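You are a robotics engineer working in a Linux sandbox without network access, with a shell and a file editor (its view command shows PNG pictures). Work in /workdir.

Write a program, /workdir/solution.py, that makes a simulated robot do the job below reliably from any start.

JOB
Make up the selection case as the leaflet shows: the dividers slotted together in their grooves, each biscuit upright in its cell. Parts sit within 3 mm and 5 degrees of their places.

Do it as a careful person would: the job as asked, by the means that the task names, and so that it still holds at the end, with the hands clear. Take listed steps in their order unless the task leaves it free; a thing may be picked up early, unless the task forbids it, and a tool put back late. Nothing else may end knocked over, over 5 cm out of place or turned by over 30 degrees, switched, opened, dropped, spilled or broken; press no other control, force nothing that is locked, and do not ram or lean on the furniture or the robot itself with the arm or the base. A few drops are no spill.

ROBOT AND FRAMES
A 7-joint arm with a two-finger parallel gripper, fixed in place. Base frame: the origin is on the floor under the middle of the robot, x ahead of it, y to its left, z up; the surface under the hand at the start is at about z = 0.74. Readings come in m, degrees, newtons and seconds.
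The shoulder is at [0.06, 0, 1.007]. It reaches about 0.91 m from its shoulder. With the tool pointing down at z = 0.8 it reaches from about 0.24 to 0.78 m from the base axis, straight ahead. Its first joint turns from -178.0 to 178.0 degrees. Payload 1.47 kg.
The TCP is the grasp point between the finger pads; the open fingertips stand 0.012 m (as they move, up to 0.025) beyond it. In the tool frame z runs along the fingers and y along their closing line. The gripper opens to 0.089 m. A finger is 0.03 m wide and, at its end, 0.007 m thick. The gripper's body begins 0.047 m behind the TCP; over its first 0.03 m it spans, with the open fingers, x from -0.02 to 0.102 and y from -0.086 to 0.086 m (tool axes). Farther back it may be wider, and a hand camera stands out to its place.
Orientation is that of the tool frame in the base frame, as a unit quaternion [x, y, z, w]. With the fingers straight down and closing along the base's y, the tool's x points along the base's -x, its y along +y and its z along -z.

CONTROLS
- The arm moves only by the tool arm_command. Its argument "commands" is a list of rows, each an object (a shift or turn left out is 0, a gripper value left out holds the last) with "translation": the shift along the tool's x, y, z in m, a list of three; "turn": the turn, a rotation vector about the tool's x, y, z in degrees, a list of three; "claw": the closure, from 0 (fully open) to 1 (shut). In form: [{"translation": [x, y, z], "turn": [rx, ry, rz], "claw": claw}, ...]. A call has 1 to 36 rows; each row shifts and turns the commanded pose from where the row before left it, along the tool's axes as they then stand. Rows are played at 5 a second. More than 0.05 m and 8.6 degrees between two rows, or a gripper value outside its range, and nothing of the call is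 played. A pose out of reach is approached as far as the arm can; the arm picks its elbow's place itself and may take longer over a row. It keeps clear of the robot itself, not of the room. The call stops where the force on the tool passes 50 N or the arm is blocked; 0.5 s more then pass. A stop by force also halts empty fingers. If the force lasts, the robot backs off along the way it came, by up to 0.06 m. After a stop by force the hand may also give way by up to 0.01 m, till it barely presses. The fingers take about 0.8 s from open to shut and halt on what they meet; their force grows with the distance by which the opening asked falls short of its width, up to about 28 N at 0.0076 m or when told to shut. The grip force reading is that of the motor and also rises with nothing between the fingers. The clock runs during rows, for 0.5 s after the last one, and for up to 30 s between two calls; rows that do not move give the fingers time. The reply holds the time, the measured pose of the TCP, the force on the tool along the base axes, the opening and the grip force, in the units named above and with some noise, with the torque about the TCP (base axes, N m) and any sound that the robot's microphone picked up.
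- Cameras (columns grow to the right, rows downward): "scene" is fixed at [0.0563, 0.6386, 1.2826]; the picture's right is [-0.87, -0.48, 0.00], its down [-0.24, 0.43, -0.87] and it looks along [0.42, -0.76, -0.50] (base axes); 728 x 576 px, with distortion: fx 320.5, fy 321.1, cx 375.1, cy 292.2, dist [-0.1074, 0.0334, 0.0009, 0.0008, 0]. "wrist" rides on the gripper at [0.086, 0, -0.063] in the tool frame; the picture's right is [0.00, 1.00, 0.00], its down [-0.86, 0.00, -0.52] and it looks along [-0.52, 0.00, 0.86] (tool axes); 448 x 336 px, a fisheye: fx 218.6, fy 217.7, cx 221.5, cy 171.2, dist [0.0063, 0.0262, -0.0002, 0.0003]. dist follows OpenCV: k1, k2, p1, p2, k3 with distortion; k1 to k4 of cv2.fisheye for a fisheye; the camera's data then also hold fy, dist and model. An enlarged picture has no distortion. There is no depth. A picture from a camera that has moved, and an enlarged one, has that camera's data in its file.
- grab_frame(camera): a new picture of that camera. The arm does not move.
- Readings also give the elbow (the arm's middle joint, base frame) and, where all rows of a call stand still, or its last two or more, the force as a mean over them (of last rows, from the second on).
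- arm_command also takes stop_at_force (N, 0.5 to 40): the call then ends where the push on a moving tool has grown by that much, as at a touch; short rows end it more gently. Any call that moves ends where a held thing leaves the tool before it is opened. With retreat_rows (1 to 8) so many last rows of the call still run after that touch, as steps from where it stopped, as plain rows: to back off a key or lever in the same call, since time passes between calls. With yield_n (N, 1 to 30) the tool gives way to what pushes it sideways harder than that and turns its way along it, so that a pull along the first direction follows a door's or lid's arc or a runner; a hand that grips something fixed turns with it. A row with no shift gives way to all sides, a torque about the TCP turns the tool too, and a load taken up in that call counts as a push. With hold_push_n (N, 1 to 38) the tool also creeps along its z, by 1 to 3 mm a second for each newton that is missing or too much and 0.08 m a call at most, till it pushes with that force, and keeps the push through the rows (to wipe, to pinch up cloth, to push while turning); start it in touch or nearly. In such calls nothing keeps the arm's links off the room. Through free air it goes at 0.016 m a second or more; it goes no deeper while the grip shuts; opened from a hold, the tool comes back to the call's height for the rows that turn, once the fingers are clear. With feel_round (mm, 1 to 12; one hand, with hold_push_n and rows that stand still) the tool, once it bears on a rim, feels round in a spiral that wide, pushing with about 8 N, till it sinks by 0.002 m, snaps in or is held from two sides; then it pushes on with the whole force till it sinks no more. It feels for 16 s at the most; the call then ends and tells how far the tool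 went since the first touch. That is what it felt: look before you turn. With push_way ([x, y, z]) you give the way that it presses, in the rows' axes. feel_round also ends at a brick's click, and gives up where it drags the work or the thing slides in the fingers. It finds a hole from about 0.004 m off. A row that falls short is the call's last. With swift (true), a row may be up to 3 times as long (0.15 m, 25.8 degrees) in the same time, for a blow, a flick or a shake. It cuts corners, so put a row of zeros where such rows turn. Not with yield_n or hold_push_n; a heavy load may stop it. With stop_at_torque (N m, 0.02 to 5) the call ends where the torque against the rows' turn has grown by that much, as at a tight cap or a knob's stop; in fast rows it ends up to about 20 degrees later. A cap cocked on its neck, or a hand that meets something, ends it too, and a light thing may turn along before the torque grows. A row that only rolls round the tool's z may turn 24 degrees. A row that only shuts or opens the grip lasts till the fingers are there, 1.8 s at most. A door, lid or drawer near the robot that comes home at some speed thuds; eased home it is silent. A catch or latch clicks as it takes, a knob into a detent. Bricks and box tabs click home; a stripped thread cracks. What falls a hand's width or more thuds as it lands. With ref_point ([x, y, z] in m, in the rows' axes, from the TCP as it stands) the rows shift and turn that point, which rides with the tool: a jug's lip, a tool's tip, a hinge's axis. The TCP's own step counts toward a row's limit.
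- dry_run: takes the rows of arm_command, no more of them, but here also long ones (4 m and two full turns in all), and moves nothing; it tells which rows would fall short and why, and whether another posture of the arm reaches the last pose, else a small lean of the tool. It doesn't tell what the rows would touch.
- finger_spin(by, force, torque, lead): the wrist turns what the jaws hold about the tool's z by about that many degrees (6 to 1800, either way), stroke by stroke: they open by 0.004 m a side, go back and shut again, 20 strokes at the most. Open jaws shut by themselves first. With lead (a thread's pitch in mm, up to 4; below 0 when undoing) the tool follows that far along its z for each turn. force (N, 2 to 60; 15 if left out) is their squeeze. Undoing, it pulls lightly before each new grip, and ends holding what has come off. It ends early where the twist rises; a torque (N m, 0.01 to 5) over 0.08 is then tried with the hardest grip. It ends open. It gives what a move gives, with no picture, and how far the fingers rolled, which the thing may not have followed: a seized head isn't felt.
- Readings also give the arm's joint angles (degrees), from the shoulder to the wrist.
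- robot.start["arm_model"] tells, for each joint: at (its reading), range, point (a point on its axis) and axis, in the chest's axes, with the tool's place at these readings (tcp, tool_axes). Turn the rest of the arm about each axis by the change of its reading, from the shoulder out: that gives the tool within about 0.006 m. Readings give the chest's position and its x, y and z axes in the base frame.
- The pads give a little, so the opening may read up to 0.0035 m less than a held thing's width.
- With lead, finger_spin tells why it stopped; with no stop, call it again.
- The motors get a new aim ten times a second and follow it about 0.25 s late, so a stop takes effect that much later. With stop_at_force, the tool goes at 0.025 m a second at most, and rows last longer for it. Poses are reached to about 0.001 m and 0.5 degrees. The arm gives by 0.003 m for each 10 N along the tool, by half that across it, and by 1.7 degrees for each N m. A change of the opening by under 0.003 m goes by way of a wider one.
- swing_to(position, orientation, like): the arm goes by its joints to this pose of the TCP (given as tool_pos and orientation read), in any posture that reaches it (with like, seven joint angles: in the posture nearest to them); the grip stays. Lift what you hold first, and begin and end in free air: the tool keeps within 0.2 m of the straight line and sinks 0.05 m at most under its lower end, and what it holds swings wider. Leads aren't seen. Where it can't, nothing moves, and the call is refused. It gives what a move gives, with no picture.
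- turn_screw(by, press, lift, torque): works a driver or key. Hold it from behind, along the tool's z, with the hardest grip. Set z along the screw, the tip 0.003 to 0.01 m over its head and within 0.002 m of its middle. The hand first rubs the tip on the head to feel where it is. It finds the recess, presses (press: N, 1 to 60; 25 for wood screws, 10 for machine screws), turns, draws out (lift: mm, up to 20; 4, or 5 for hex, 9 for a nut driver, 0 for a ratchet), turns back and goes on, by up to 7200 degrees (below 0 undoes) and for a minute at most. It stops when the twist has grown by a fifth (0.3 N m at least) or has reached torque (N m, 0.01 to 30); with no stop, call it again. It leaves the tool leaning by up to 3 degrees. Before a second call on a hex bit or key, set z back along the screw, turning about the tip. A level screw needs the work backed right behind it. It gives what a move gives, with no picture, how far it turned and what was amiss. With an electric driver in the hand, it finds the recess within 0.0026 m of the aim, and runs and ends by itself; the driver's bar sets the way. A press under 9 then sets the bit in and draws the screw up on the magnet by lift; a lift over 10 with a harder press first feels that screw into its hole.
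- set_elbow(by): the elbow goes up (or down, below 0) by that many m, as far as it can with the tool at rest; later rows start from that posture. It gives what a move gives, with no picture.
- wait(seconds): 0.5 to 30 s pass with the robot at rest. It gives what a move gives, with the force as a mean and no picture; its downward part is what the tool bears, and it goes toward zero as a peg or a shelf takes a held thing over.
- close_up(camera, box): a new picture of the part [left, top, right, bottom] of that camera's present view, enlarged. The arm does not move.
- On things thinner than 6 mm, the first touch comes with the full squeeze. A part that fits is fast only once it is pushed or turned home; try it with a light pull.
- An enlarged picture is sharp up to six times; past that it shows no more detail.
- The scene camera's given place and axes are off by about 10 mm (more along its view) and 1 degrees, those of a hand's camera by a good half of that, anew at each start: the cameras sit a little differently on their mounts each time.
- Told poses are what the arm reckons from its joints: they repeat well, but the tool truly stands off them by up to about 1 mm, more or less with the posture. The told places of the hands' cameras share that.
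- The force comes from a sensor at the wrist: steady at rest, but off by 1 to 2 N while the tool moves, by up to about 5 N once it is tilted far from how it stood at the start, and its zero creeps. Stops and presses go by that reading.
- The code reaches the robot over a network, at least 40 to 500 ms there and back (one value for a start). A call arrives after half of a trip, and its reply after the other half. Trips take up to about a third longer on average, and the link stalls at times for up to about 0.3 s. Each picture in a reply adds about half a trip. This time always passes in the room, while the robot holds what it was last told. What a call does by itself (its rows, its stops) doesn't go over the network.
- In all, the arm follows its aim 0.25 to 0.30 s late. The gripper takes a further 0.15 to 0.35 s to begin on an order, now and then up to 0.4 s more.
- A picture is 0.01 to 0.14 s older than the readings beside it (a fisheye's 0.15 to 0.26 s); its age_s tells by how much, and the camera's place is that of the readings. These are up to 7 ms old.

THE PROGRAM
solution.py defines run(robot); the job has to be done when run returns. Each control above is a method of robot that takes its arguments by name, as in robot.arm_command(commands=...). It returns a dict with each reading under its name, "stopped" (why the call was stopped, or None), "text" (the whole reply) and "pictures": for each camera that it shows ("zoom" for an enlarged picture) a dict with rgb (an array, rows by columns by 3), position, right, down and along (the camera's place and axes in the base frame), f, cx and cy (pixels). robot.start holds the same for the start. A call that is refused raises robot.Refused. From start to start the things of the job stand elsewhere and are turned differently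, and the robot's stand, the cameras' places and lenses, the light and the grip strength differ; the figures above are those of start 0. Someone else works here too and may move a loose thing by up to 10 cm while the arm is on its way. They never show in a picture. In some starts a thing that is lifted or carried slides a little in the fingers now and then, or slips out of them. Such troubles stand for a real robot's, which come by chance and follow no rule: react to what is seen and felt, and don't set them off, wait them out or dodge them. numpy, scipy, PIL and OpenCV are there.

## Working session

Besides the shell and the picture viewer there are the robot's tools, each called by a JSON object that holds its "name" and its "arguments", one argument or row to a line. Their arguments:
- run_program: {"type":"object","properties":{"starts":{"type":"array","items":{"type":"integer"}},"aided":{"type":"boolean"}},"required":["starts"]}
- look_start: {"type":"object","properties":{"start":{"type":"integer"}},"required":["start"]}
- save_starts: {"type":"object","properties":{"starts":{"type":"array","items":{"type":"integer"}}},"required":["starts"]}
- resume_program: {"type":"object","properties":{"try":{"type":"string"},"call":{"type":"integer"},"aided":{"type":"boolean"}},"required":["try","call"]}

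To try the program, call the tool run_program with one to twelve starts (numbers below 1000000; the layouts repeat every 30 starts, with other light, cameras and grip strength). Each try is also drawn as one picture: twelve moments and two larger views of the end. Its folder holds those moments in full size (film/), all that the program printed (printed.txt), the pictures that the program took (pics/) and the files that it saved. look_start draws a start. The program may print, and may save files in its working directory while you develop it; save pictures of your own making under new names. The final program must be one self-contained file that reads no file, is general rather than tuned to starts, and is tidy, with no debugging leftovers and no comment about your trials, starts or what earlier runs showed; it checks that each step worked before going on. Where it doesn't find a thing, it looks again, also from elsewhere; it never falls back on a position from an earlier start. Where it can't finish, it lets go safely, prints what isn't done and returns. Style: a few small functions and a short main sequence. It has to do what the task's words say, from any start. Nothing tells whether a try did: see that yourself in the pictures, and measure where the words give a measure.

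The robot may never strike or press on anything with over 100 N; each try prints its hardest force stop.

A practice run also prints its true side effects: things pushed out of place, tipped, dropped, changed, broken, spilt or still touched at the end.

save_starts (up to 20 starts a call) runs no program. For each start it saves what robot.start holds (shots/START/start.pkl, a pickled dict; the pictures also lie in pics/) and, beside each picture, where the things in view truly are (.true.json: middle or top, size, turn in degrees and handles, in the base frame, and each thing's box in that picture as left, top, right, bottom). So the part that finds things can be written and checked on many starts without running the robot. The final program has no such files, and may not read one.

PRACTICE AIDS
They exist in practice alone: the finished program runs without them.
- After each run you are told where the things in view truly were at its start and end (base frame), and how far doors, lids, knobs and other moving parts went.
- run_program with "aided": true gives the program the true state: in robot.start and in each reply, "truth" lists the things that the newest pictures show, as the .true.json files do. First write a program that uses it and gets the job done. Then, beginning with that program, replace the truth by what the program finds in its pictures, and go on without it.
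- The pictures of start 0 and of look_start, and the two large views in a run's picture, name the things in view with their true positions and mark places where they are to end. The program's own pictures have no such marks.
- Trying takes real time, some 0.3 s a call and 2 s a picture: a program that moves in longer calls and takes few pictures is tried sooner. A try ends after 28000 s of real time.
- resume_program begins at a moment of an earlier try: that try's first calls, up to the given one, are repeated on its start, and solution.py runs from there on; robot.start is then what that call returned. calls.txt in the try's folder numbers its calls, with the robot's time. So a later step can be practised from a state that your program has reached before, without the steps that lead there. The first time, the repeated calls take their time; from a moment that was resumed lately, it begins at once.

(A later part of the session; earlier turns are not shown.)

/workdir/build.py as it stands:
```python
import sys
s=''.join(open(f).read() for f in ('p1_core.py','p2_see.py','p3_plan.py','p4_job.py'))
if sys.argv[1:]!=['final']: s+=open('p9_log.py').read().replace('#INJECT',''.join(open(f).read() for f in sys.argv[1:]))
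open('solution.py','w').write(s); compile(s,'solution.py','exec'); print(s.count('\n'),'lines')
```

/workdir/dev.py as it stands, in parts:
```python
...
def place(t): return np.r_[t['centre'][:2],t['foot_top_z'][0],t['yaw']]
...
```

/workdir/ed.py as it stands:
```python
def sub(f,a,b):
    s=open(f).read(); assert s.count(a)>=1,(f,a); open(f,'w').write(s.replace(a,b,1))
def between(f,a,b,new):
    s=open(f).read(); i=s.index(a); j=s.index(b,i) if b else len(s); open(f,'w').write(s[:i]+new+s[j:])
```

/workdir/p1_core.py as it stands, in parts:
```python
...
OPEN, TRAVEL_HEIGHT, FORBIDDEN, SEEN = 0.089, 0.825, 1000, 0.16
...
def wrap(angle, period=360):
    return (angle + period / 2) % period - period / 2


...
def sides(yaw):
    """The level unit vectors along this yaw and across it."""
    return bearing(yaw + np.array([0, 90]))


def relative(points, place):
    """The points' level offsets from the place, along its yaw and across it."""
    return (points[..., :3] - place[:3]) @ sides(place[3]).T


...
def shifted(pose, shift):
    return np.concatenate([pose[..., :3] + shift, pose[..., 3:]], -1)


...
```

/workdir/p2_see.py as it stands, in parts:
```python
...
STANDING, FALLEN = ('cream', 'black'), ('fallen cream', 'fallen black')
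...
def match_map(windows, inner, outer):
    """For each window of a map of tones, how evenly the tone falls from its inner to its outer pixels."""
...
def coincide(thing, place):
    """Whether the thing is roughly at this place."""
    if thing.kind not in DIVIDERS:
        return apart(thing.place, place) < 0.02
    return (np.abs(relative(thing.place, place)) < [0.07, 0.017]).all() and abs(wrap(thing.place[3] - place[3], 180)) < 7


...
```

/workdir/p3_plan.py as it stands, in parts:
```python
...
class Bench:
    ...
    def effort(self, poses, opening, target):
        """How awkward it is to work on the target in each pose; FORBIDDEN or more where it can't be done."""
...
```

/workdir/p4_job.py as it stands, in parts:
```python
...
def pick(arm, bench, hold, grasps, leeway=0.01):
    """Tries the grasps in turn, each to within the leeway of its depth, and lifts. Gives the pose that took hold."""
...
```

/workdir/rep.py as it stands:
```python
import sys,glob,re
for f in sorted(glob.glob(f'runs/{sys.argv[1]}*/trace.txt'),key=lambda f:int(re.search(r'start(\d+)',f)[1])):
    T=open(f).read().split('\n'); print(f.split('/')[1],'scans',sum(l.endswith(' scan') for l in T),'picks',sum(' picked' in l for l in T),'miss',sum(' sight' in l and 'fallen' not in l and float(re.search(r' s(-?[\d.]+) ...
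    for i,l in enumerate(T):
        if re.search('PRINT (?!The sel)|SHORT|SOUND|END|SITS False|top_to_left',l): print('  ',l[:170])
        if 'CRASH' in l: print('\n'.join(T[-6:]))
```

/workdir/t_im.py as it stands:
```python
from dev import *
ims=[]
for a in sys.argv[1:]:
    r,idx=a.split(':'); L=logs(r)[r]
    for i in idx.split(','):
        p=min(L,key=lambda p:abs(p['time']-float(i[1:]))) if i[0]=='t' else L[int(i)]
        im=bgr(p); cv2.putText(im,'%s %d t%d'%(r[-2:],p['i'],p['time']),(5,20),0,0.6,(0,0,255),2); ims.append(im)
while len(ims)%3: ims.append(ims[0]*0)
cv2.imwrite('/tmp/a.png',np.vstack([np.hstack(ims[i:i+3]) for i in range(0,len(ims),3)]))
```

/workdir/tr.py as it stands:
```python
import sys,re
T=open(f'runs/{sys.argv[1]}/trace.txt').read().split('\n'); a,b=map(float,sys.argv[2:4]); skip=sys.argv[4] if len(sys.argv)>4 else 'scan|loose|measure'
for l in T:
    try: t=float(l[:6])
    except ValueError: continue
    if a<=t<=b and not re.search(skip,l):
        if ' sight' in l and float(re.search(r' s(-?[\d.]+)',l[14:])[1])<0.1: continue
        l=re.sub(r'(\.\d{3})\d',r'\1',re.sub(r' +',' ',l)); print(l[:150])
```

```bash
cd /workdir; python3 rep.py 032 | grep -v -E 'injected|top_to_left' | cut -c1-130 | awk '!s[substr($0,11)]++ || /^0/'
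```

```text
032_start63 scans 7 picks 13 miss 5
    214.2 PRINT cream divider for place (0, -0.5): the fingers did not get hold of it
    624.5 END [1.1 0.4 1.2 1. ] tilt 0.0 cpu 42
032_start65 scans 8 picks 15 miss 12
    108.3 PRINT cream divider for place (0, 0.5): stopped in row 4: the held thing left the tool; the commanded pose is now the me
    695.9 END [1. 0. 1. 1.] tilt 0.0 cpu 46
032_start68 scans 22 picks 10 miss 95
    614.9 PRINT black divider for place (-0.5, 0): the fingers did not get hold of it
    867.2 SHORT time_s: 867.2
    867.2 PRINT black divider for place (-0.5, 0): the arm fell short of its aim
    922.0 SHORT time_s: 922.0
   1038.6 SHORT time_s: 1038.6
   1106.3 SHORT time_s: 1106.3
   1222.1 SHORT time_s: 1222.1
   1512.3 SHORT time_s: 1512.3
   1512.3 PRINT Stopped: the biscuits cannot go in without the dividers
   1520.5 PRINT Not done: black divider for place (-0.5, 0)
   1520.5 END [ 0.5  0.5  1.1 61. ] tilt 0.0 cpu 107
032_start71 scans 12 picks 12 miss 63
    389.1 PRINT black divider for place (0.5, 0): the fingers did not get hold of it
    884.1 END [0.3 0.9 0.3 1.1] tilt 0.0 cpu 67
032_start72 scans 9 picks 10 miss 15
    629.3 END [0.1 0.1 0.1 0.1] tilt 0.0 cpu 53
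032_start73 scans 8 picks 14 miss 28
    656.7 END [0. 0. 0. 0.] tilt 0.0 cpu 48
032_start74 scans 8 picks 11 miss 18
    114.9   SITS False cream [-8.8  0.6  2.2] s0.50
    225.2 PRINT cream divider for place (0, -0.5): stopped in row 5: the held thing left the tool; the commanded pose is now the m
    539.6 END [0.8 0.3 0.8 0.3] tilt 0.0 cpu 43
032_start78 scans 7 picks 16 miss 20
    124.0   SITS False fallen cream [  3.4 -11.8   1.4] s0.53
    865.0 END [0.1 0.1 0.1 0.1] tilt 1.0 cpu 45
```

```bash
cd /workdir && python3 tr.py 032_start68 520 925 'loose|measure|scan|sight \d+ black|tri' | cut -c1-150 | head -50; grep -A9 ' 867.2 SHORT' runs/032_start68/trace.txt | cut -c1-150; python3 t_im.py 032_start68:t560,t850,t700
```

```text
 529.1 lower [-0.2 -0.1 25.5] [-0.4, -0.5, 0.1]
 531.9 lower [-0.3 0.3 3.6] [0.0, -0.1, 1.1]
 538.9 UNWIND [ 0.5 -0.1 1.02 -91.62 0.24 -0.08] [-105.7, -38.2, 73.2, 111.4, 36.3, 83.0, 49.9]
 550.0 SITS True black [1.2 0.1 0.5] s0.49
 550.0 INSTALL ('black', -0.5, 0, 90, 0.746)
 582.9 sight 84 fallen black [ 0.418 0.168 0.74 90.275 ] s0.13 err [-110.2 2.1 -6. ] dyaw 2.3 tilt 0
 612.8 lower [ 0.4 -10.5 20. ] [-0.7, 0.2, 2.5]
 614.9 PRINT black divider for place (-0.5, 0): the fingers did not get hold of it
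 619.4 UNWIND [ 0.5 -0.1 1.02 92.48 29.82 0.18] [-101.0, 29.4, 89.4, 106.5, -0.4, 80.3, -102.2]
 645.0 sight 97 fallen black [ 0.419 0.162 0.74 -91.125 ] s0.14 err [-109.3 -3.3 -6. ] dyaw 0.9 tilt 0
 665.9 sight 102 fallen black [ 0.702 0.401 0.775 -88.3 ] s0.17 err [ 1.4 -4.5 18. ] dyaw -1.3 tilt 90
 677.0 lower [ 0.6 -11.8 19.8] [-0.3, 0.2, 1.5]
 679.1 PRINT black divider for place (-0.5, 0): the fingers did not get hold of it
 703.1 sight 109 fallen black [ 0.417 0.163 0.74 -90.325 ] s0.14 err [-111.4 -3. -6. ] dyaw 1.7 tilt 0
 731.1 sight 116 fallen black [ 0.702 0.400 0.775 -88.2 ] s0.13 err [ 1.6 -3.8 18. ] dyaw -1.2 tilt 90
 740.7 lower [ 0.6 -10.6 20. ] [-0.4, 0.3, 1.5]
 742.9 PRINT black divider for place (-0.5, 0): the fingers did not get hold of it
 764.4 sight 122 fallen black [ 0.419 0.168 0.74 88.7 ] s0.13 err [-109.4 2.2 -6. ] dyaw 0.7 tilt 0
 766.7 sight 123 fallen black [ 0.419 0.164 0.758 269.6 ] s0.13 err [-109.6 -1.1 12.9] dyaw 1.6 tilt 0
 796.3 sight 130 fallen black [ 0.703 0.399 0.775 -88.4 ] s0.10 err [ 1.9 -3.6 18. ] dyaw -1.4 tilt 90
 807.4 lower [ 1.1 -11.2 19.9] [-0.2, -0.6, 1.4]
 809.5 PRINT black divider for place (-0.5, 0): the fingers did not get hold of it
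 830.8 sight 136 fallen black [ 0.419 0.168 0.74 88.5 ] s0.13 err [-109.7 2. -6. ] dyaw 0.5 tilt 0
 849.6 sight 142 fallen black [ 0.702 0.398 0.775 -88.2 ] s0.33 err [ 1.1 -4.2 18. ] dyaw -1.2 tilt 90
 849.6 top_to_left [ 0.702 0.398 0.775 -88.2 ] 0.33 {'tilt': 90, 'foot_top_z': [0.757, 0.761]}
 849.6 RESCUE
 859.4 lower [-0. -0.8 0.2] [-0.3, -0.2, 0.2]
 867.2 SHORT time_s: 867.2
 867.2 PRINT black divider for place (-0.5, 0): the arm fell short of its aim
 873.1 UNWIND [ 0.5 -0.1 1.02 92.04 20.11 -0.11] [-103.0, 31.6, 96.7, 108.4, -11.6, 78.3, -93.9]
 906.4 sight 151 fallen black [ 0.700 0.401 0.775 -88.275 ] s0.28 err [-0.3 -1.6 18. ] dyaw -1.3 tilt 90
 906.4 top_to_left [ 0.700 0.401 0.775 -88.275 ] 0.28 {'tilt': 90, 'foot_top_z': [0.757, 0.761]}
 906.4 RESCUE
 914.8 lower [ 0.3 -0.3 0.3] [-0.1, -0.2, 0.2]
 922.0 SHORT time_s: 922.0
 922.0 PRINT black divider for place (-0.5, 0): the arm fell short of its aim
 867.2 SHORT time_s: 867.2
tool_pos: [0.6899, 0.4347, 0.8271]
orientation: [0.684, 0.709, 0.123, -0.124]
ft_force: [-0.2, -0.1, -0.5]
torque: [0.03, -0.03, -0.01]
gripper_width: 0.0328
grasp_force: 0.0
joint angles: [22.3, 80.4, 45.6, 20.4, -28.0, 73.8, -58.4]
elbow: [0.319, 0.147, 1.019]
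out of reach, approache [22.3, 80.4, 45.6, 20.4, -28.0, 73.8, -58.4]
```

View /tmp/a.png

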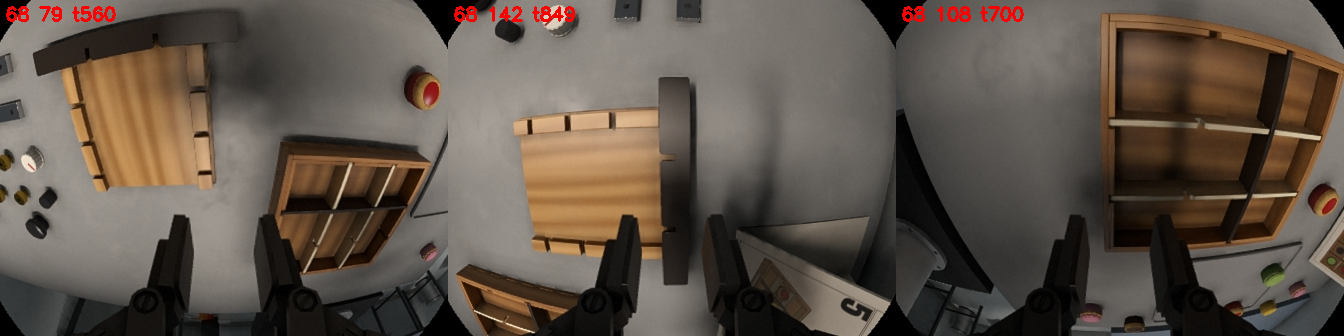

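```bash
cd /workdir && python3 - <<'E'
from ed import *
between('p4_job.py','    aside, deeper = [0.05','    except EmptyHanded:','''    aside, deeper = [0.05, 0.0035] @ sides(middle[3]), -0.015 * Z * (thing.kind in FALLEN)
    grasps = np.array([shifted(middle, shift) for shift in (0 * Z, deeper, deeper + aside, deeper - aside)])
    try:
        grasp = pick(arm, bench, hold, grasps[bench.effort(grasps, hold.wide, thing.place) < FORBIDDEN], leeway=0.035)
''')
E
grep -n "def rescue" -A18 p4_job.py; awk 'length>120{print FILENAME": "FNR": "$0}' p[1-4]_*.py
```

```text
191:def rescue(arm, bench, thing):
192-    """Lays or stands a dropped divider across a corner of the case. Gives it as it should then be."""
193-    hold, rest = hold_for(bench, thing), bench.corner(thing.kind)
194-    middle = plan_grasp(bench, thing, rest)
195-    aside, deeper = [0.05, 0.0035] @ sides(middle[3]), -0.015 * Z * (thing.kind in FALLEN)
196-    grasps = np.array([shifted(middle, shift) for shift in (0 * Z, deeper, deeper + aside, deeper - aside)])
197-    try:
198-        grasp = pick(arm, bench, hold, grasps[bench.effort(grasps, hold.wide, thing.place) < FORBIDDEN], leeway=0.035)
199-    except EmptyHanded:
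200-        if thing.kind in FALLEN:
201-            drag_clear(arm, bench, middle)
202-        raise
203-    arm.move(hover(arm.pose))
204-    set_down(arm, bench, carry(arm, bench, rest, thing, grasp, hold.free), hold.free)
205-    return Thing(thing.kind, bench.goal(rest), 1.0)
206-
207-
208-def stand_up(arm, bench, kind, place):
209-    """Turns a divider that lies across the case's corner onto its edge there. Gives it as it should then be."""
p2_see.py: 97:         score = match_map(windows, *(np.rint(points + gap * normals).astype(int) + margin for gap in (-inside, outside)))
p2_see.py: 281:     return (np.abs(relative(thing.place, place)) < [0.07, 0.017]).all() and abs(wrap(thing.place[3] - place[3], 180)) < 7
p3_plan.py: 255:         return not any(coincide(thing, other.place) for other in self.loose if other.kind == kind or other.score > score)
p3_plan.py: 312:         return np.abs(lean) + 5 * np.abs(roll) + 0.02 * turning + 4000 * np.maximum(0.008 - room, 0) + FORBIDDEN * barred
```

```bash
cd /workdir && python3 - <<'E'
from ed import *
sub('p2_see.py','''        score = match_map(windows, *(np.rint(points + gap * normals).astype(int) + margin for gap in (-inside, outside)))
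''','''        inner, outer = (np.rint(points + gap * normals).astype(int) + margin for gap in (-inside, outside))
        score = match_map(windows, inner, outer)
''')
sub('p2_see.py','''    return (np.abs(relative(thing.place, place)) < [0.07, 0.017]).all() and abs(wrap(thing.place[3] - place[3], 180)) < 7
''','''    parallel = abs(wrap(thing.place[3] - place[3], 180)) < 7
    return parallel and (np.abs(relative(thing.place, place)) < [0.07, 0.017]).all()
''')
sub('p3_plan.py','''        return not any(coincide(thing, other.place) for other in self.loose if other.kind == kind or other.score > score)
''','''        rivals = [other for other in self.loose if other.kind == kind or other.score > score]
        return not any(coincide(thing, rival.place) for rival in rivals)
''')
sub('p3_plan.py','''        return np.abs(lean) + 5 * np.abs(roll) + 0.02 * turning + 4000 * np.maximum(0.008 - room, 0) + FORBIDDEN * barred
''','''        cramped = np.maximum(0.008 - room, 0)
        return np.abs(lean) + 5 * np.abs(roll) + 0.02 * turning + 4000 * cramped + FORBIDDEN * barred
''')
E
python3 build.py
```

```text
1180 lines
```

{"name": "run_program", "arguments": {
  "starts": [102,103,104,105,106,107,151,154,157,161,168,169],
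  "aided": true
}}

```text
start 102: the program ran to its end; ended at 511 s after 354 calls; force stops 0; side effects: none; picture: runs/033_start102/film.png
truly, at the start (base frame, m): selection case middle [0.599, 0.097, 0.755], turned -88.0 degrees; cream divider middle [0.424, 0.343, 0.76], turned -82.0 degrees; cream divider middle [0.463, 0.348, 0.76], turned -82.0 degrees; black divider middle [0.503, 0.353, 0.76], turned -82.0 degrees; black divider middle [0.543, 0.359, 0.76], turned -82.0 degrees; iced gem middle [0.805, -0.103, 0.754], turned -165.0 degrees; chocolate cup middle [0.399, -0.135, 0.754], turned 112.0 degrees; pistachio macaron middle [0.662, -0.188, 0.757], turned 149.0 degrees; jam drop middle [0.52, -0.222, 0.757], turned -159.0 degrees; lemon round middle [0.373, 0.013, 0.754], turned -126.0 degrees; jam drop middle [0.59, -0.116, 0.757], turned 84.0 degrees; pistachio macaron middle [0.524, -0.302, 0.754], turned -30.0 degrees; chocolate cup middle [0.385, 0.093, 0.754], turned -22.0 degrees; iced gem middle [0.516, -0.118, 0.757], turned 149.0 degrees; divider rack middle [0.483, 0.351, 0.748], turned -82.0 degrees; fuse cap middle [0.528, 0.511, 0.751], turned 90.0 degrees
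truly, at the end (base frame, m): selection case middle [0.597, 0.098, 0.755], turned -88.0 degrees; cream divider middle [0.565, 0.096, 0.758], turned -88.0 degrees; cream divider middle [0.627, 0.099, 0.758], turned -88.0 degrees; black divider middle [0.596, 0.129, 0.758], turned 2.0 degrees; black divider middle [0.598, 0.067, 0.758], turned 2.0 degrees; iced gem middle [0.66, 0.039, 0.759], turned -94.0 degrees; chocolate cup middle [0.535, 0.096, 0.759], turned 115.0 degrees; pistachio macaron middle [0.656, 0.162, 0.759], turned 150.0 degrees; jam drop middle [0.595, 0.159, 0.759], turned -157.0 degrees; lemon round middle [0.596, 0.097, 0.759], turned -55.0 degrees; jam drop middle [0.598, 0.036, 0.759], turned 85.0 degrees; pistachio macaron middle [0.537, 0.034, 0.759], turned -30.0 degrees; chocolate cup middle [0.658, 0.1, 0.759], turned -20.0 degrees; iced gem middle [0.532, 0.157, 0.759], turned 149.0 degrees; baking tray middle [0.593, -0.152, 0.744], turned -90.0 degrees

start 103: the program ran to its end; ended at 631 s after 405 calls; force stops 0; side effects: none; picture: runs/033_start103/film.png
truly, at the start (base frame, m): selection case middle [0.646, 0.143, 0.755], turned -90.0 degrees; cream divider middle [0.563, 0.431, 0.76], turned -103.0 degrees; cream divider middle [0.602, 0.422, 0.76], turned -103.0 degrees; black divider middle [0.641, 0.412, 0.76], turned -103.0 degrees; black divider middle [0.68, 0.403, 0.76], turned -103.0 degrees; iced gem middle [0.879, -0.173, 0.754], turned -43.0 degrees; chocolate cup middle [0.468, 0.0, 0.754], turned -160.0 degrees; pistachio macaron middle [0.664, -0.234, 0.754], turned 3.0 degrees; jam drop middle [0.574, -0.241, 0.754], turned -6.0 degrees; lemon round middle [0.738, -0.085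, 0.757], turned -63.0 degrees; jam drop middle [0.549, -0.04, 0.757], turned 20.0 degrees; pistachio macaron middle [0.721, -0.164, 0.757], turned -124.0 degrees; chocolate cup middle [0.449, -0.07, 0.754], turned 153.0 degrees; iced gem middle [0.654, -0.029, 0.757], turned 140.0 degrees; divider rack middle [0.621, 0.417, 0.748], turned -103.0 degrees; fuse cap middle [0.578, 0.561, 0.751], turned 90.0 degrees
truly, at the end (base frame, m): selection case middle [0.644, 0.143, 0.755], turned -90.0 degrees; cream divider middle [0.612, 0.143, 0.758], turned -90.0 degrees; cream divider middle [0.675, 0.143, 0.758], turned -90.0 degrees; black divider middle [0.644, 0.112, 0.758], turned -180.0 degrees; black divider middle [0.644, 0.174, 0.758], turned -180.0 degrees; iced gem middle [0.705, 0.081, 0.759], turned -41.0 degrees; chocolate cup middle [0.581, 0.142, 0.759], turned -161.0 degrees; pistachio macaron middle [0.705, 0.204, 0.759], turned 4.0 degrees; jam drop middle [0.644, 0.203, 0.759], turned -9.0 degrees; lemon round middle [0.644, 0.143, 0.759], turned -4.0 degrees; jam drop middle [0.643, 0.08, 0.759], turned 20.0 degrees; pistachio macaron middle [0.581, 0.08, 0.759], turned -124.0 degrees; chocolate cup middle [0.705, 0.143, 0.759], turned 153.0 degrees; iced gem middle [0.581, 0.204, 0.759], turned 140.0 degrees; baking tray middle [0.643, -0.102, 0.744], turned -90.0 degrees

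start 104: the program ran to its end; ended at 1157 s after 673 calls; force stops 0; side effects: none; picture: runs/033_start104/film.png
truly, at the start (base frame, m): selection case middle [0.693, 0.096, 0.755], turned -97.0 degrees; cream divider middle [0.627, 0.319, 0.76], turned -88.0 degrees; cream divider middle [0.667, 0.32, 0.76], turned -88.0 degrees; black divider middle [0.707, 0.322, 0.76], turned -88.0 degrees; black divider middle [0.747, 0.323, 0.76], turned -88.0 degrees; iced gem middle [0.899, -0.18, 0.754], turned 89.0 degrees; chocolate cup middle [0.611, -0.14, 0.757], turned 105.0 degrees; pistachio macaron middle [0.865, -0.248, 0.754], turned 30.0 degrees; jam drop middle [0.47, 0.022, 0.754], turned 151.0 degrees; lemon round middle [0.693, -0.162, 0.757], turned -96.0 degrees; jam drop middle [0.458, -0.051, 0.754], turned 10.0 degrees; pistachio macaron middle [0.499, -0.253, 0.754], turned -156.0 degrees; chocolate cup middle [0.509, 0.136, 0.754], turned -12.0 degrees; iced gem middle [0.766, -0.082, 0.757], turned 26.0 degrees
truly, at the end (base frame, m): selection case middle [0.695, 0.109, 0.755], turned -98.0 degrees; cream divider middle [0.664, 0.113, 0.758], turned -98.0 degrees; cream divider middle [0.725, 0.104, 0.758], turned -98.0 degrees; black divider middle [0.699, 0.139, 0.758], turned 172.0 degrees; black divider middle [0.816, 0.322, 0.742], turned -86.0 degrees; iced gem middle [0.899, -0.18, 0.754], turned 89.0 degrees; chocolate cup middle [0.611, -0.14, 0.757], turned 105.0 degrees; pistachio macaron middle [0.865, -0.248, 0.754], turned 30.0 degrees; jam drop middle [0.47, 0.022, 0.754], turned 151.0 degrees; lemon round middle [0.693, -0.162, 0.757], turned -96.0 degrees; jam drop middle [0.458, -0.051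, 0.754], turned 10.0 degrees; pistachio macaron middle [0.499, -0.253, 0.754], turned -156.0 degrees; chocolate cup middle [0.509, 0.136, 0.754], turned -12.0 degrees; iced gem middle [0.766, -0.082, 0.757], turned 26.0 degrees; baking tray middle [0.693, -0.152, 0.744], turned -90.0 degrees

start 105: the program ran to its end; ended at 470 s after 326 calls; force stops 0; side effects: none; picture: runs/033_start105/film.png
truly, at the start (base frame, m): selection case middle [0.582, 0.217, 0.755], turned -88.0 degrees; cream divider middle [0.507, 0.479, 0.76], turned -100.0 degrees; cream divider middle [0.546, 0.472, 0.76], turned -100.0 degrees; black divider middle [0.586, 0.465, 0.76], turned -100.0 degrees; black divider middle [0.625, 0.459, 0.76], turned -100.0 degrees; iced gem middle [0.672, 0.037, 0.757], turned 166.0 degrees; chocolate cup middle [0.575, -0.199, 0.754], turned -26.0 degrees; pistachio macaron middle [0.604, -0.047, 0.757], turned -154.0 degrees; jam drop middle [0.367, 0.069, 0.754], turned -100.0 degrees; lemon round middle [0.668, -0.139, 0.757], turned 15.0 degrees; jam drop middle [0.439, -0.029, 0.754], turned -148.0 degrees; pistachio macaron middle [0.671, -0.053, 0.757], turned -173.0 degrees; chocolate cup middle [0.785, -0.083, 0.754], turned 176.0 degrees; iced gem middle [0.416, 0.166, 0.754], turned -52.0 degrees
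truly, at the end (base frame, m): selection case middle [0.582, 0.217, 0.755], turned -88.0 degrees; cream divider middle [0.551, 0.216, 0.758], turned -88.0 degrees; cream divider middle [0.614, 0.218, 0.758], turned -88.0 degrees; black divider middle [0.583, 0.186, 0.758], turned -178.0 degrees; black divider middle [0.581, 0.248, 0.758], turned -178.0 degrees; iced gem middle [0.519, 0.276, 0.759], turned 170.0 degrees; chocolate cup middle [0.645, 0.219, 0.759], turned -26.0 degrees; pistachio macaron middle [0.523, 0.153, 0.759], turned -152.0 degrees; jam drop middle [0.585, 0.155, 0.759], turned -98.0 degrees; lemon round middle [0.583, 0.217, 0.759], turned 86.0 degrees; jam drop middle [0.58, 0.279, 0.759], turned -145.0 degrees; pistachio macaron middle [0.643, 0.28, 0.759], turned -170.0 degrees; chocolate cup middle [0.52, 0.216, 0.759], turned -112.0 degrees; iced gem middle [0.647, 0.157, 0.759], turned -51.0 degrees; baking tray middle [0.593, -0.052, 0.744], turned -90.0 degrees

start 106: the program ran to its end; ended at 484 s after 335 calls; force stops 0; side effects: none; picture: runs/033_start106/film.png
truly, at the start (base frame, m): selection case middle [0.514, 0.248, 0.755], turned -96.0 degrees; cream divider middle [0.451, 0.538, 0.76], turned -109.0 degrees; cream divider middle [0.488, 0.525, 0.76], turned -109.0 degrees; black divider middle [0.526, 0.512, 0.76], turned -109.0 degrees; black divider middle [0.564, 0.499, 0.76], turned -109.0 degrees; iced gem middle [0.4, -0.061, 0.754], turned 72.0 degrees; chocolate cup middle [0.579, 0.083, 0.757], turned -109.0 degrees; pistachio macaron middle [0.676, 0.052, 0.757], turned -141.0 degrees; jam drop middle [0.367, 0.06, 0.754], turned -114.0 degrees; lemon round middle [0.577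, -0.139, 0.754], turned 32.0 degrees; jam drop middle [0.663, 0.144, 0.754], turned 83.0 degrees; pistachio macaron middle [0.566, -0.014, 0.757], turned -49.0 degrees; chocolate cup middle [0.437, 0.08, 0.754], turned 133.0 degrees; iced gem middle [0.676, 0.304, 0.754], turned 158.0 degrees; divider rack middle [0.507, 0.519, 0.748], turned -109.0 degrees; fuse cap middle [0.528, 0.661, 0.751], turned 90.0 degrees
truly, at the end (base frame, m): selection case middle [0.514, 0.247, 0.755], turned -96.0 degrees; cream divider middle [0.483, 0.25, 0.758], turned -96.0 degrees; cream divider middle [0.545, 0.244, 0.758], turned -96.0 degrees; black divider middle [0.517, 0.279, 0.758], turned 174.0 degrees; black divider middle [0.511, 0.217, 0.758], turned 175.0 degrees; iced gem middle [0.569, 0.179, 0.759], turned 67.0 degrees; chocolate cup middle [0.452, 0.253, 0.759], turned -115.0 degrees; pistachio macaron middle [0.446, 0.193, 0.759], turned -148.0 degrees; jam drop middle [0.519, 0.309, 0.759], turned -120.0 degrees; lemon round middle [0.513, 0.247, 0.759], turned 28.0 degrees; jam drop middle [0.508, 0.185, 0.759], turned 76.0 degrees; pistachio macaron middle [0.582, 0.304, 0.759], turned -55.0 degrees; chocolate cup middle [0.576, 0.241, 0.759], turned 128.0 degrees; iced gem middle [0.458, 0.315, 0.759], turned 151.0 degrees; baking tray middle [0.593, -0.002, 0.744], turned -90.0 degrees

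start 107: the program ran to its end; ended at 520 s after 332 calls; force stops 0; side effects: none; picture: runs/033_start107/film.png
truly, at the start (base frame, m): selection case middle [0.65, 0.115, 0.755], turned 5.0 degrees; cream divider middle [0.562, 0.327, 0.76], turned -68.0 degrees; cream divider middle [0.599, 0.342, 0.76], turned -68.0 degrees; black divider middle [0.636, 0.357, 0.76], turned -68.0 degrees; black divider middle [0.673, 0.373, 0.76], turned -68.0 degrees; iced gem middle [0.425, -0.232, 0.754], turned -102.0 degrees; chocolate cup middle [0.813, -0.148, 0.754], turned -141.0 degrees; pistachio macaron middle [0.469, 0.042, 0.754], turned 67.0 degrees; jam drop middle [0.499, -0.24, 0.757], turned 168.0 degrees; lemon round middle [0.638, -0.29, 0.754], turned -175.0 degrees; jam drop middle [0.656, -0.064, 0.757], turned 65.0 degrees; pistachio macaron middle [0.608, -0.221, 0.757], turned 0.0 degrees; chocolate cup middle [0.521, -0.101, 0.757], turned -130.0 degrees; iced gem middle [0.738, -0.194, 0.754], turned 107.0 degrees; baking tray middle [0.593, -0.152, 0.744], turned -90.0 degrees
truly, at the end (base frame, m): selection case middle [0.65, 0.116, 0.755], turned 5.0 degrees; cream divider middle [0.648, 0.147, 0.758], turned 5.0 degrees; cream divider middle [0.653, 0.085, 0.758], turned 5.0 degrees; black divider middle [0.62, 0.113, 0.758], turned -85.0 degrees; black divider middle [0.682, 0.118, 0.758], turned -85.0 degrees; iced gem middle [0.594, 0.049, 0.759], turned -97.0 degrees; chocolate cup middle [0.645, 0.177, 0.759], turned 145.0 degrees; pistachio macaron middle [0.718, 0.06, 0.759], turned 73.0 degrees; jam drop middle [0.713, 0.121, 0.759], turned 173.0 degrees; lemon round middle [0.651, 0.115,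 0.759], turned -169.0 degrees; jam drop middle [0.589, 0.111, 0.759], turned 69.0 degrees; pistachio macaron middle [0.584, 0.173, 0.759], turned 5.0 degrees; chocolate cup middle [0.655, 0.053, 0.759], turned -123.0 degrees; iced gem middle [0.708, 0.183, 0.759], turned 111.0 degrees; baking tray middle [0.593, -0.152, 0.744], turned -90.0 degrees

start 151: the program ran to its end; ended at 622 s after 350 calls; force stops 0; side effects: none; picture: runs/033_start151/film.png
truly, at the start (base frame, m): selection case middle [0.594, 0.262, 0.755], turned -94.0 degrees; cream divider middle [0.533, 0.494, 0.76], turned -97.0 degrees; cream divider middle [0.572, 0.489, 0.76], turned -97.0 degrees; black divider middle [0.612, 0.484, 0.76], turned -97.0 degrees; black divider middle [0.652, 0.48, 0.76], turned -97.0 degrees; iced gem middle [0.428, 0.309, 0.754], turned 7.0 degrees; chocolate cup middle [0.356, 0.217, 0.754], turned -145.0 degrees; pistachio macaron middle [0.508, 0.075, 0.757], turned 169.0 degrees; jam drop middle [0.587, -0.146, 0.754], turned -158.0 degrees; lemon round middle [0.729, -0.124, 0.754], turned 49.0 degrees; jam drop middle [0.374, 0.059, 0.754], turned -135.0 degrees; pistachio macaron middle [0.764, -0.036, 0.754], turned 180.0 degrees; chocolate cup middle [0.434, -0.073, 0.754], turned -74.0 degrees; iced gem middle [0.607, 0.052, 0.757], turned 152.0 degrees; divider rack middle [0.592, 0.487, 0.748], turned -97.0 degrees
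truly, at the end (base frame, m): selection case middle [0.594, 0.263, 0.755], turned -93.0 degrees; cream divider middle [0.563, 0.265, 0.758], turned -93.0 degrees; cream divider middle [0.626, 0.261, 0.758], turned -93.0 degrees; black divider middle [0.592, 0.232, 0.758], turned 177.0 degrees; black divider middle [0.596, 0.294, 0.758], turned 177.0 degrees; iced gem middle [0.652, 0.197, 0.759], turned 7.0 degrees; chocolate cup middle [0.532, 0.266, 0.759], turned -149.0 degrees; pistachio macaron middle [0.528, 0.204, 0.759], turned 166.0 degrees; jam drop middle [0.598, 0.324, 0.759], turned -162.0 degrees; lemon round middle [0.593, 0.262, 0.759], turned 46.0 degrees; jam drop middle [0.591, 0.2, 0.759], turned -138.0 degrees; pistachio macaron middle [0.66, 0.321, 0.759], turned -173.0 degrees; chocolate cup middle [0.656, 0.259, 0.759], turned -80.0 degrees; iced gem middle [0.536, 0.328, 0.759], turned 147.0 degrees; baking tray middle [0.593, -0.002, 0.744], turned -90.0 degrees

start 154: the program ran to its end; ended at 502 s after 349 calls; force stops 0; side effects: none; picture: runs/033_start154/film.png
truly, at the start (base frame, m): selection case middle [0.583, 0.085, 0.755], turned -89.0 degrees; cream divider middle [0.523, 0.304, 0.76], turned -60.0 degrees; cream divider middle [0.558, 0.324, 0.76], turned -60.0 degrees; black divider middle [0.593, 0.344, 0.76], turned -60.0 degrees; black divider middle [0.627, 0.364, 0.76], turned -60.0 degrees; iced gem middle [0.581, -0.158, 0.757], turned 78.0 degrees; chocolate cup middle [0.349, -0.233, 0.754], turned 18.0 degrees; pistachio macaron middle [0.649, -0.211, 0.757], turned 101.0 degrees; jam drop middle [0.57, -0.24, 0.757], turned 124.0 degrees; lemon round middle [0.764, -0.16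, 0.754], turned 139.0 degrees; jam drop middle [0.383, 0.074, 0.754], turned 130.0 degrees; pistachio macaron middle [0.753, -0.279, 0.754], turned -117.0 degrees; chocolate cup middle [0.4, -0.012, 0.754], turned 108.0 degrees; iced gem middle [0.511, -0.17, 0.757], turned -15.0 degrees; baking tray middle [0.593, -0.152, 0.744], turned -90.0 degrees
truly, at the end (base frame, m): selection case middle [0.582, 0.085, 0.755], turned -89.0 degrees; cream divider middle [0.551, 0.084, 0.758], turned -89.0 degrees; cream divider middle [0.614, 0.085, 0.758], turned -89.0 degrees; black divider middle [0.582, 0.116, 0.758], turned 1.0 degrees; black divider middle [0.583, 0.054, 0.758], turned 1.0 degrees; iced gem middle [0.519, 0.145, 0.759], turned 81.0 degrees; chocolate cup middle [0.644, 0.086, 0.759], turned 18.0 degrees; pistachio macaron middle [0.523, 0.021, 0.759], turned 102.0 degrees; jam drop middle [0.581, 0.146, 0.759], turned 125.0 degrees; lemon round middle [0.583, 0.085, 0.759], turned -141.0 degrees; jam drop middle [0.584, 0.022, 0.759], turned 130.0 degrees; pistachio macaron middle [0.643, 0.148, 0.759], turned -46.0 degrees; chocolate cup middle [0.52, 0.084, 0.759], turned 108.0 degrees; iced gem middle [0.646, 0.023, 0.759], turned -11.0 degrees; baking tray middle [0.593, -0.152, 0.744], turned -90.0 degrees; selection leaflet middle [0.846, 0.111, 0.873], turned -89.0 degrees

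start 157: the program ran to its end; ended at 516 s after 332 calls; force stops 0; side effects: none; picture: runs/033_start157/film.png
truly, at the start (base frame, m): selection case middle [0.63, 0.256, 0.755], turned -87.0 degrees; cream divider middle [0.422, 0.475, 0.76], turned -70.0 degrees; cream divider middle [0.459, 0.489, 0.76], turned -70.0 degrees; black divider middle [0.497, 0.503, 0.76], turned -70.0 degrees; black divider middle [0.534, 0.517, 0.76], turned -70.0 degrees; iced gem middle [0.527, 0.069, 0.757], turned 131.0 degrees; chocolate cup middle [0.343, 0.077, 0.754], turned 148.0 degrees; pistachio macaron middle [0.59, 0.002, 0.757], turned -96.0 degrees; jam drop middle [0.561, -0.077, 0.757], turned -150.0 degrees; lemon round middle [0.809, -0.048, 0.754], turned 48.0 degrees; jam drop middle [0.407, -0.048, 0.754], turned -66.0 degrees; pistachio macaron middle [0.38, 0.184, 0.754], turned 172.0 degrees; chocolate cup middle [0.604, 0.062, 0.757], turned 90.0 degrees; iced gem middle [0.657, -0.038, 0.757], turned -98.0 degrees; divider rack middle [0.478, 0.496, 0.748], turned -70.0 degrees; baking tray middle [0.593, -0.002, 0.744], turned -90.0 degrees
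truly, at the end (base frame, m): selection case middle [0.629, 0.256, 0.755], turned -87.0 degrees; cream divider middle [0.598, 0.255, 0.758], turned -87.0 degrees; cream divider middle [0.661, 0.258, 0.758], turned -87.0 degrees; black divider middle [0.631, 0.225, 0.758], turned 3.0 degrees; black divider middle [0.628, 0.288, 0.758], turned 3.0 degrees; iced gem middle [0.565, 0.315, 0.759], turned 133.0 degrees; chocolate cup middle [0.691, 0.259, 0.759], turned 150.0 degrees; pistachio macaron middle [0.571, 0.191, 0.759], turned -97.0 degrees; jam drop middle [0.626, 0.317, 0.759], turned -141.0 degrees; lemon round middle [0.63, 0.257, 0.759], turned 122.0 degrees; jam drop middle [0.632, 0.193, 0.759], turned -63.0 degrees; pistachio macaron middle [0.689, 0.32, 0.759], turned 172.0 degrees; chocolate cup middle [0.567, 0.254, 0.759], turned 93.0 degrees; iced gem middle [0.694, 0.197, 0.759], turned -97.0 degrees; baking tray middle [0.593, -0.002, 0.744], turned -90.0 degrees

start 161: the program ran to its end; ended at 575 s after 347 calls; force stops 0; side effects: none; picture: runs/033_start161/film.png
truly, at the start (base frame, m): selection case middle [0.656, 0.055, 0.755], turned -95.0 degrees; cream divider middle [0.602, 0.279, 0.76], turned -84.0 degrees; cream divider middle [0.641, 0.283, 0.76], turned -84.0 degrees; black divider middle [0.681, 0.287, 0.76], turned -84.0 degrees; black divider middle [0.721, 0.291, 0.76], turned -84.0 degrees; iced gem middle [0.727, -0.227, 0.757], turned -39.0 degrees; chocolate cup middle [0.483, 0.205, 0.754], turned -93.0 degrees; pistachio macaron middle [0.568, -0.27, 0.757], turned 7.0 degrees; jam drop middle [0.464, -0.266, 0.754], turned -155.0 degrees; lemon round middle [0.427, -0.123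, 0.754], turned 161.0 degrees; jam drop middle [0.713, -0.111, 0.757], turned 141.0 degrees; pistachio macaron middle [0.443, -0.028, 0.754], turned -85.0 degrees; chocolate cup middle [0.589, -0.2, 0.757], turned -97.0 degrees; iced gem middle [0.922, -0.128, 0.754], turned 53.0 degrees; fuse cap middle [0.578, 0.461, 0.751], turned 90.0 degrees; divider rack middle [0.661, 0.285, 0.748], turned -84.0 degrees
truly, at the end (base frame, m): selection case middle [0.655, 0.055, 0.755], turned -95.0 degrees; cream divider middle [0.624, 0.058, 0.758], turned -95.0 degrees; cream divider middle [0.686, 0.052, 0.758], turned -95.0 degrees; black divider middle [0.652, 0.024, 0.758], turned -5.0 degrees; black divider middle [0.658, 0.086, 0.758], turned -6.0 degrees; iced gem middle [0.6, 0.123, 0.759], turned -43.0 degrees; chocolate cup middle [0.718, 0.049, 0.759], turned -98.0 degrees; pistachio macaron middle [0.588, -0.001, 0.759], turned 3.0 degrees; jam drop middle [0.661, 0.116, 0.759], turned -160.0 degrees; lemon round middle [0.655, 0.055, 0.759], turned 156.0 degrees; jam drop middle [0.65, -0.005, 0.759], turned 137.0 degrees; pistachio macaron middle [0.722, 0.111, 0.759], turned -89.0 degrees; chocolate cup middle [0.595, 0.061, 0.759], turned -105.0 degrees; iced gem middle [0.711, -0.013, 0.759], turned 70.0 degrees; baking tray middle [0.643, -0.202, 0.744], turned -90.0 degrees

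start 168: the program ran to its end; ended at 996 s after 523 calls; force stops 0; side effects: none; picture: runs/033_start168/film.png
truly, at the start (base frame, m): selection case middle [0.732, 0.205, 0.755], turned -2.0 degrees; cream divider middle [0.504, 0.419, 0.76], turned -61.0 degrees; cream divider middle [0.539, 0.438, 0.76], turned -61.0 degrees; black divider middle [0.574, 0.458, 0.76], turned -61.0 degrees; black divider middle [0.609, 0.477, 0.76], turned -61.0 degrees; iced gem middle [0.67, -0.129, 0.757], turned 1.0 degrees; chocolate cup middle [0.687, 0.013, 0.757], turned -65.0 degrees; pistachio macaron middle [0.463, -0.1, 0.754], turned 55.0 degrees; jam drop middle [0.487, -0.185, 0.754], turned -81.0 degrees; lemon round middle [0.732, -0.055, 0.757], turned 64.0 degrees; jam drop middle [0.667, -0.187, 0.754], turned 81.0 degrees; pistachio macaron middle [0.451, 0.059, 0.754], turned 164.0 degrees; chocolate cup middle [0.466, 0.187, 0.754], turned -15.0 degrees; iced gem middle [0.766, 0.018, 0.757], turned 26.0 degrees; baking tray middle [0.693, -0.052, 0.744], turned -90.0 degrees
truly, at the end (base frame, m): selection case middle [0.73, 0.204, 0.755], turned -2.0 degrees; cream divider middle [0.731, 0.236, 0.758], turned -2.0 degrees; cream divider middle [0.729, 0.173, 0.758], turned -2.0 degrees; black divider middle [0.699, 0.205, 0.758], turned -92.0 degrees; black divider middle [0.761, 0.203, 0.758], turned -92.0 degrees; iced gem middle [0.795, 0.265, 0.759], turned 90.0 degrees; chocolate cup middle [0.732, 0.266, 0.759], turned 23.0 degrees; pistachio macaron middle [0.791, 0.141, 0.759], turned -34.0 degrees; jam drop middle [0.792, 0.202, 0.759], turned -172.0 degrees; lemon round middle [0.733, 0.204, 0.759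], turned 55.0 degrees; jam drop middle [0.668, 0.206, 0.759], turned 78.0 degrees; pistachio macaron middle [0.669, 0.268, 0.759], turned 164.0 degrees; chocolate cup middle [0.728, 0.142, 0.759], turned -15.0 degrees; iced gem middle [0.668, 0.144, 0.759], turned 25.0 degrees; baking tray middle [0.693, -0.052, 0.744], turned -90.0 degrees

start 169: the program ran to its end; ended at 556 s after 348 calls; force stops 0; side effects: none; picture: runs/033_start169/film.png
truly, at the start (base frame, m): selection case middle [0.655, 0.183, 0.755], turned -91.0 degrees; cream divider middle [0.477, 0.394, 0.76], turned -75.0 degrees; cream divider middle [0.516, 0.405, 0.76], turned -75.0 degrees; black divider middle [0.555, 0.415, 0.76], turned -75.0 degrees; black divider middle [0.593, 0.426, 0.76], turned -75.0 degrees; iced gem middle [0.716, -0.052, 0.757], turned 90.0 degrees; chocolate cup middle [0.394, 0.038, 0.754], turned -122.0 degrees; pistachio macaron middle [0.645, -0.075, 0.757], turned 178.0 degrees; jam drop middle [0.445, -0.137, 0.754], turned 105.0 degrees; lemon round middle [0.916, -0.049, 0.754], turned 177.0 degrees; jam drop middle [0.503, 0.184, 0.754], turned -17.0 degrees; pistachio macaron middle [0.823, -0.132, 0.754], turned -28.0 degrees; chocolate cup middle [0.707, 0.035, 0.757], turned -124.0 degrees; iced gem middle [0.599, 0.013, 0.757], turned -10.0 degrees; divider rack middle [0.535, 0.41, 0.748], turned -75.0 degrees
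truly, at the end (base frame, m): selection case middle [0.655, 0.182, 0.755], turned -91.0 degrees; cream divider middle [0.624, 0.183, 0.758], turned -91.0 degrees; cream divider middle [0.686, 0.182, 0.758], turned -91.0 degrees; black divider middle [0.656, 0.213, 0.758], turned -1.0 degrees; black divider middle [0.655, 0.151, 0.758], turned -1.0 degrees; iced gem middle [0.717, 0.119, 0.759], turned 89.0 degrees; chocolate cup middle [0.717, 0.182, 0.759], turned -124.0 degrees; pistachio macaron middle [0.593, 0.121, 0.759], turned 176.0 degrees; jam drop middle [0.654, 0.119, 0.759], turned 103.0 degrees; lemon round middle [0.656, 0.182, 0.759], turned 176.0 degrees; jam drop middle [0.657, 0.243, 0.759], turned -18.0 degrees; pistachio macaron middle [0.718, 0.244, 0.759], turned 40.0 degrees; chocolate cup middle [0.594, 0.183, 0.759], turned -125.0 degrees; iced gem middle [0.596, 0.244, 0.759], turned -12.0 degrees; baking tray middle [0.643, -0.052, 0.744], turned -90.0 degrees
```

```bash
cd /workdir; python3 rep.py 033 | cut -c1-140
```

```text
033_start102 scans 1 picks 14 miss 0
    401.0   SITS False pistachio [0.2 2.1 2. ] s0.37
    511.2 END [1.4 1.  0.1 0.1 1.4 1.2 1.  0.2 1.  0.2 0.8 1.2 1.4] tilt 0.0 cpu 22
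033_start103 scans 1 picks 17 miss 0
    244.2   SITS False jam [-0.7  2.8  0.7] s0.37
    345.9   SITS False chocolate [0.1 2.5 0. ] s0.46
    585.5   SITS False gem [0.1 2.4 0.8] s0.31
    630.5 END [1.  0.  0.  0.  0.  1.4 2.  1.4 1.  1.4 1.4 1.4 1. ] tilt 0.0 cpu 24
033_start104 scans 14 picks 4 miss 87
    121.9 PRINT black divider for place (0.5, 0): stopped in row 7: the held thing left the tool; the commanded pose is now the measured one
    329.8   top_to_left [ 0.6806  0.0168  0.7689 -6.375 ] 0.19 {'tilt': 0, 'foot_top_z': [0.746, 0.77]}
    403.2 PRINT black divider for place (-0.5, 0): the fingers did not get hold of it
    439.9   top_to_left [ 0.6815  0.0254  0.7594 -7.95  ] 0.19 {'tilt': 0, 'foot_top_z': [0.746, 0.77]}
    511.1 PRINT black divider for place (-0.5, 0): the fingers did not get hold of it
    550.7   top_to_left [ 0.6815  0.0242  0.7622 -7.825 ] 0.18 {'tilt': 0, 'foot_top_z': [0.746, 0.77]}
    620.8 PRINT black divider for place (-0.5, 0): the fingers did not get hold of it
    730.5   top_to_left [ 0.6815  0.0263  0.7678 -7.95  ] 0.19 {'tilt': 0, 'foot_top_z': [0.746, 0.77]}
    804.3 PRINT black divider for place (-0.5, 0): the fingers did not get hold of it
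    899.9   top_to_left [ 0.6807  0.0244  0.7507 -6.375 ] 0.17 {'tilt': 0, 'foot_top_z': [0.746, 0.77]}
    958.1 PRINT black divider for place (-0.5, 0): the fingers did not get hold of it
   1153.4 PRINT black divider for place (-0.5, 0): it is not to be found within reach
   1153.4 PRINT Stopped: the biscuits cannot go in without the dividers
   1157.3 PRINT Not done: black divider for place (-0.5, 0), lemon biscuit for place (0, 0), jam biscuit for place (-1, 0), jam biscuit for 
   1157.3 END [  0.4   1.    0.8  61.3 271.  218.  276.8 126.1 250.  334.  421.8 288.9 122.4] tilt 0.0 cpu 203
033_start105 scans 1 picks 13 miss 0
    470.0 END [0.1 1.  0.1 0.1 1.  0.8 0.2 1.2 1.1 0.8 1.6 1.4 0.9] tilt 0.0 cpu 22
033_start106 scans 1 picks 13 miss 0
    484.0 END [0.3 0.3 1.2 0.9 1.  0.6 1.5 0.6 0.6 1.2 1.8 0.8 0.2] tilt 0.0 cpu 21
033_start107 scans 1 picks 13 miss 0
    520.2 END [0.7 0.3 1.3 0.9 1.4 0.9 1.3 0.9 1.3 1.3 0.9 1.6 0.4] tilt 2.0 cpu 21
033_start151 scans 2 picks 13 miss 0
    255.3 PRINT jam biscuit for place (-1, 0): stopped in row 5: the held thing left the tool; the commanded pose is now the measured one
    621.6 END [0.4 1.1 0.4 0.4 1.4 1.1 1.2 0.3 0.8 0.9 1.1 0.7 1.1] tilt 0.0 cpu 31
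033_start154 scans 2 picks 13 miss 3
    501.7 END [0.5 1.1 0.5 0.5 1.  1.4 1.  0.1 0.1 2.1 0.1 0.9 1.4] tilt 0.0 cpu 25
033_start157 scans 1 picks 13 miss 0
    515.7 END [0.6 1.1 1.2 0.4 1.4 1.1 0.9 1.2 0.3 0.7 1.8 1.2 0.4] tilt 0.0 cpu 21
033_start161 scans 1 picks 14 miss 0
    574.6 END [0.3 0.3 0.3 0.3 0.  1.8 1.  1.9 1.4 0.4 0.4 1.6 0.9] tilt 0.0 cpu 22
033_start168 scans 10 picks 16 miss 0
    238.6   SITS False lemon [-3.   0.7  2.2] s0.45
    255.1 PRINT lemon biscuit for place (0, 0): stopped in row 6: the held thing left the tool; the commanded pose is now the measured one
    287.1   SITS False lemon [ 5.3 -0.6  0.1] s0.37
    301.4 PRINT lemon biscuit for place (0, 0): the fingers did not get hold of it
    331.9   SITS False lemon [ 5.1 -0.1  1.6] s0.38
    345.6 PRINT lemon biscuit for place (0, 0): the fingers did not get hold of it
    375.1   SITS False lemon [ 3.9 -0.4  0.8] s0.37
    388.9 PRINT lemon biscuit for place (0, 0): the fingers did not get hold of it
    419.3   SITS False lemon [ 3.2 -0.1  1.3] s0.39
    433.0 PRINT lemon biscuit for place (0, 0): stopped in row 3: the held thing left the tool; the commanded pose is now the measured one
    531.3 PRINT jam biscuit for place (1, 0): the hand cannot get there
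    586.1 PRINT jam biscuit for place (1, 0): the hand cannot get there
    749.3 PRINT chocolate biscuit for place (0, -1): stopped in row 5: the held thing left the tool; the commanded pose is now the measured 
    984.8   SITS False lemon [ 2.5 -0.2  0. ] s0.45
    995.5 END [1.  0.1 0.1 0.1 3.  0.2 0.2 0.2 0.2 1.2 1.6 1.5 2.1] tilt 0.0 cpu 115
033_start169 scans 1 picks 14 miss 0
    555.8 END [0.5 0.5 0.5 0.5 1.  1.  1.4 1.  1.1 1.1 1.1 2.2 1.1] tilt 0.0 cpu 22
```

```bash
cd /workdir && python3 tr.py 033_start104 100 332 'measure|scan|lower' | sed 's/falen /F/g' | cut -c1-200 | head -40; python3 t_im.py 033_start104:t108,t110,t128,t131,t134,t329
```

```text
 106.4 sight 18 black [ 0.747 0.322 0.748 -87.75 ] s0.38 err [ 0.3 -1. 0. ] dyaw 0.2 tilt 0
 108.2 tri 19 black [ 0.747 0.322 0.747 -87.75 ] s0.38 err [ 0.3 -0.8 -0.6] dyaw 0.2 tilt 0
 118.3 picked [ 0.746 0.317 0.779 92.323 20.234 -3.132] 0.004 26.2
 120.3 STOP stopped in row 7: the held thing left the tool; the commanded pose is now the me [0.710, 0.263, 0.828] 0.0
 132.3 loose bla(0.70,0.33)0.63 bla(0.79,0.32)0.36 bla(0.58,-0.16)0.35 bla(0.75,-0.34)0.30 F(0.81,0.32)0.58 F(0.78,0.09)0.43 F(0.69,0.0
 157.8 sight 27 black [ 0.708 0.321 0.748 -87.4 ] s0.40 err [ 0.4 -0.3 0. ] dyaw 0.6 tilt 0
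 159.6 tri 28 black [ 0.708 0.321 0.748 -87.4 ] s0.40 err [ 0.4 -0.3 0. ] dyaw 0.6 tilt 0
 168.6 picked [ 0.708 0.321 0.779 92.594 -0.066 -2.915] 0.004 25.5
 185.6 sight 31 black [ 0.697 0.125 0.746 173.55 ] s0.40 err [ 1.3 -1.5 0. ] dyaw -0.5 tilt 0
 187.3 tri 32 black [ 0.697 0.125 0.744 173.25 ] s0.38 err [ 1.4 -1.9 -1.7] dyaw -0.8 tilt 0
 187.3 SITS True black [-1.2 0. -1.7] s0.38
 187.3 INSTALL ('black', -0.5, 0, 90, 0.746)
 199.2 loose bla(0.79,0.30)0.35 bla(0.58,-0.16)0.31 bla(0.72,0.24)0.30 bla(0.68,-0.26)0.26 F(0.81,0.32)0.58 F(0.70,0.13)0.52 F(0.78,0.0
 216.9 sight 37 black [ 0.696 0.125 0.748 -6.35 ] s0.38 err [ 0.8 -1.6 2. ] dyaw -0.3 tilt 0
 218.7 sight 38 black [ 0.697 0.125 0.748 -6.5 ] s0.40 err [ 1. -1.6 2. ] dyaw -0.5 tilt 0
 220.4 sight 39 black [ 0.696 0.125 0.748 -6.5 ] s0.41 err [ 0.7 -1.5 2. ] dyaw -0.5 tilt 0
 241.3 loose bla(0.79,0.31)0.37 bla(0.71,0.27)0.34 bla(0.71,0.23)0.30 bla(0.79,0.20)0.29 F(0.81,0.32)0.56 F(0.70,0.22)0.32 F(0.72,0.40)
 258.4 sight 47 black [ 0.712 0.196 0.748 -4.9 ] s0.19 err [16.7 69. 2. ] dyaw 1.1 tilt 0
 280.6 loose bla(0.63,-0.32)0.41 bla(0.79,0.31)0.36 bla(0.65,0.27)0.35 bla(0.71,0.24)0.32 F(0.81,0.32)0.56 F(0.70,0.21)0.27 F(0.78,-0.3
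 321.6 sight 62 black [ 0.711 0.196 0.748 -4.95 ] s0.16 err [15.9 69. 2. ] dyaw 1.1 tilt 0
 329.8 sight 64 fallen black [ 0.680 0.016 0.768 -6.375 ] s0.19 err [ -15.4 -110.2 22.9] dyaw -0.4 tilt 0
 329.8 top_to_left [ 0.680 0.016 0.768 -6.375 ] 0.19 {'tilt': 0, 'foot_top_z': [0.746, 0.77]}
 329.8 RESCUE
```

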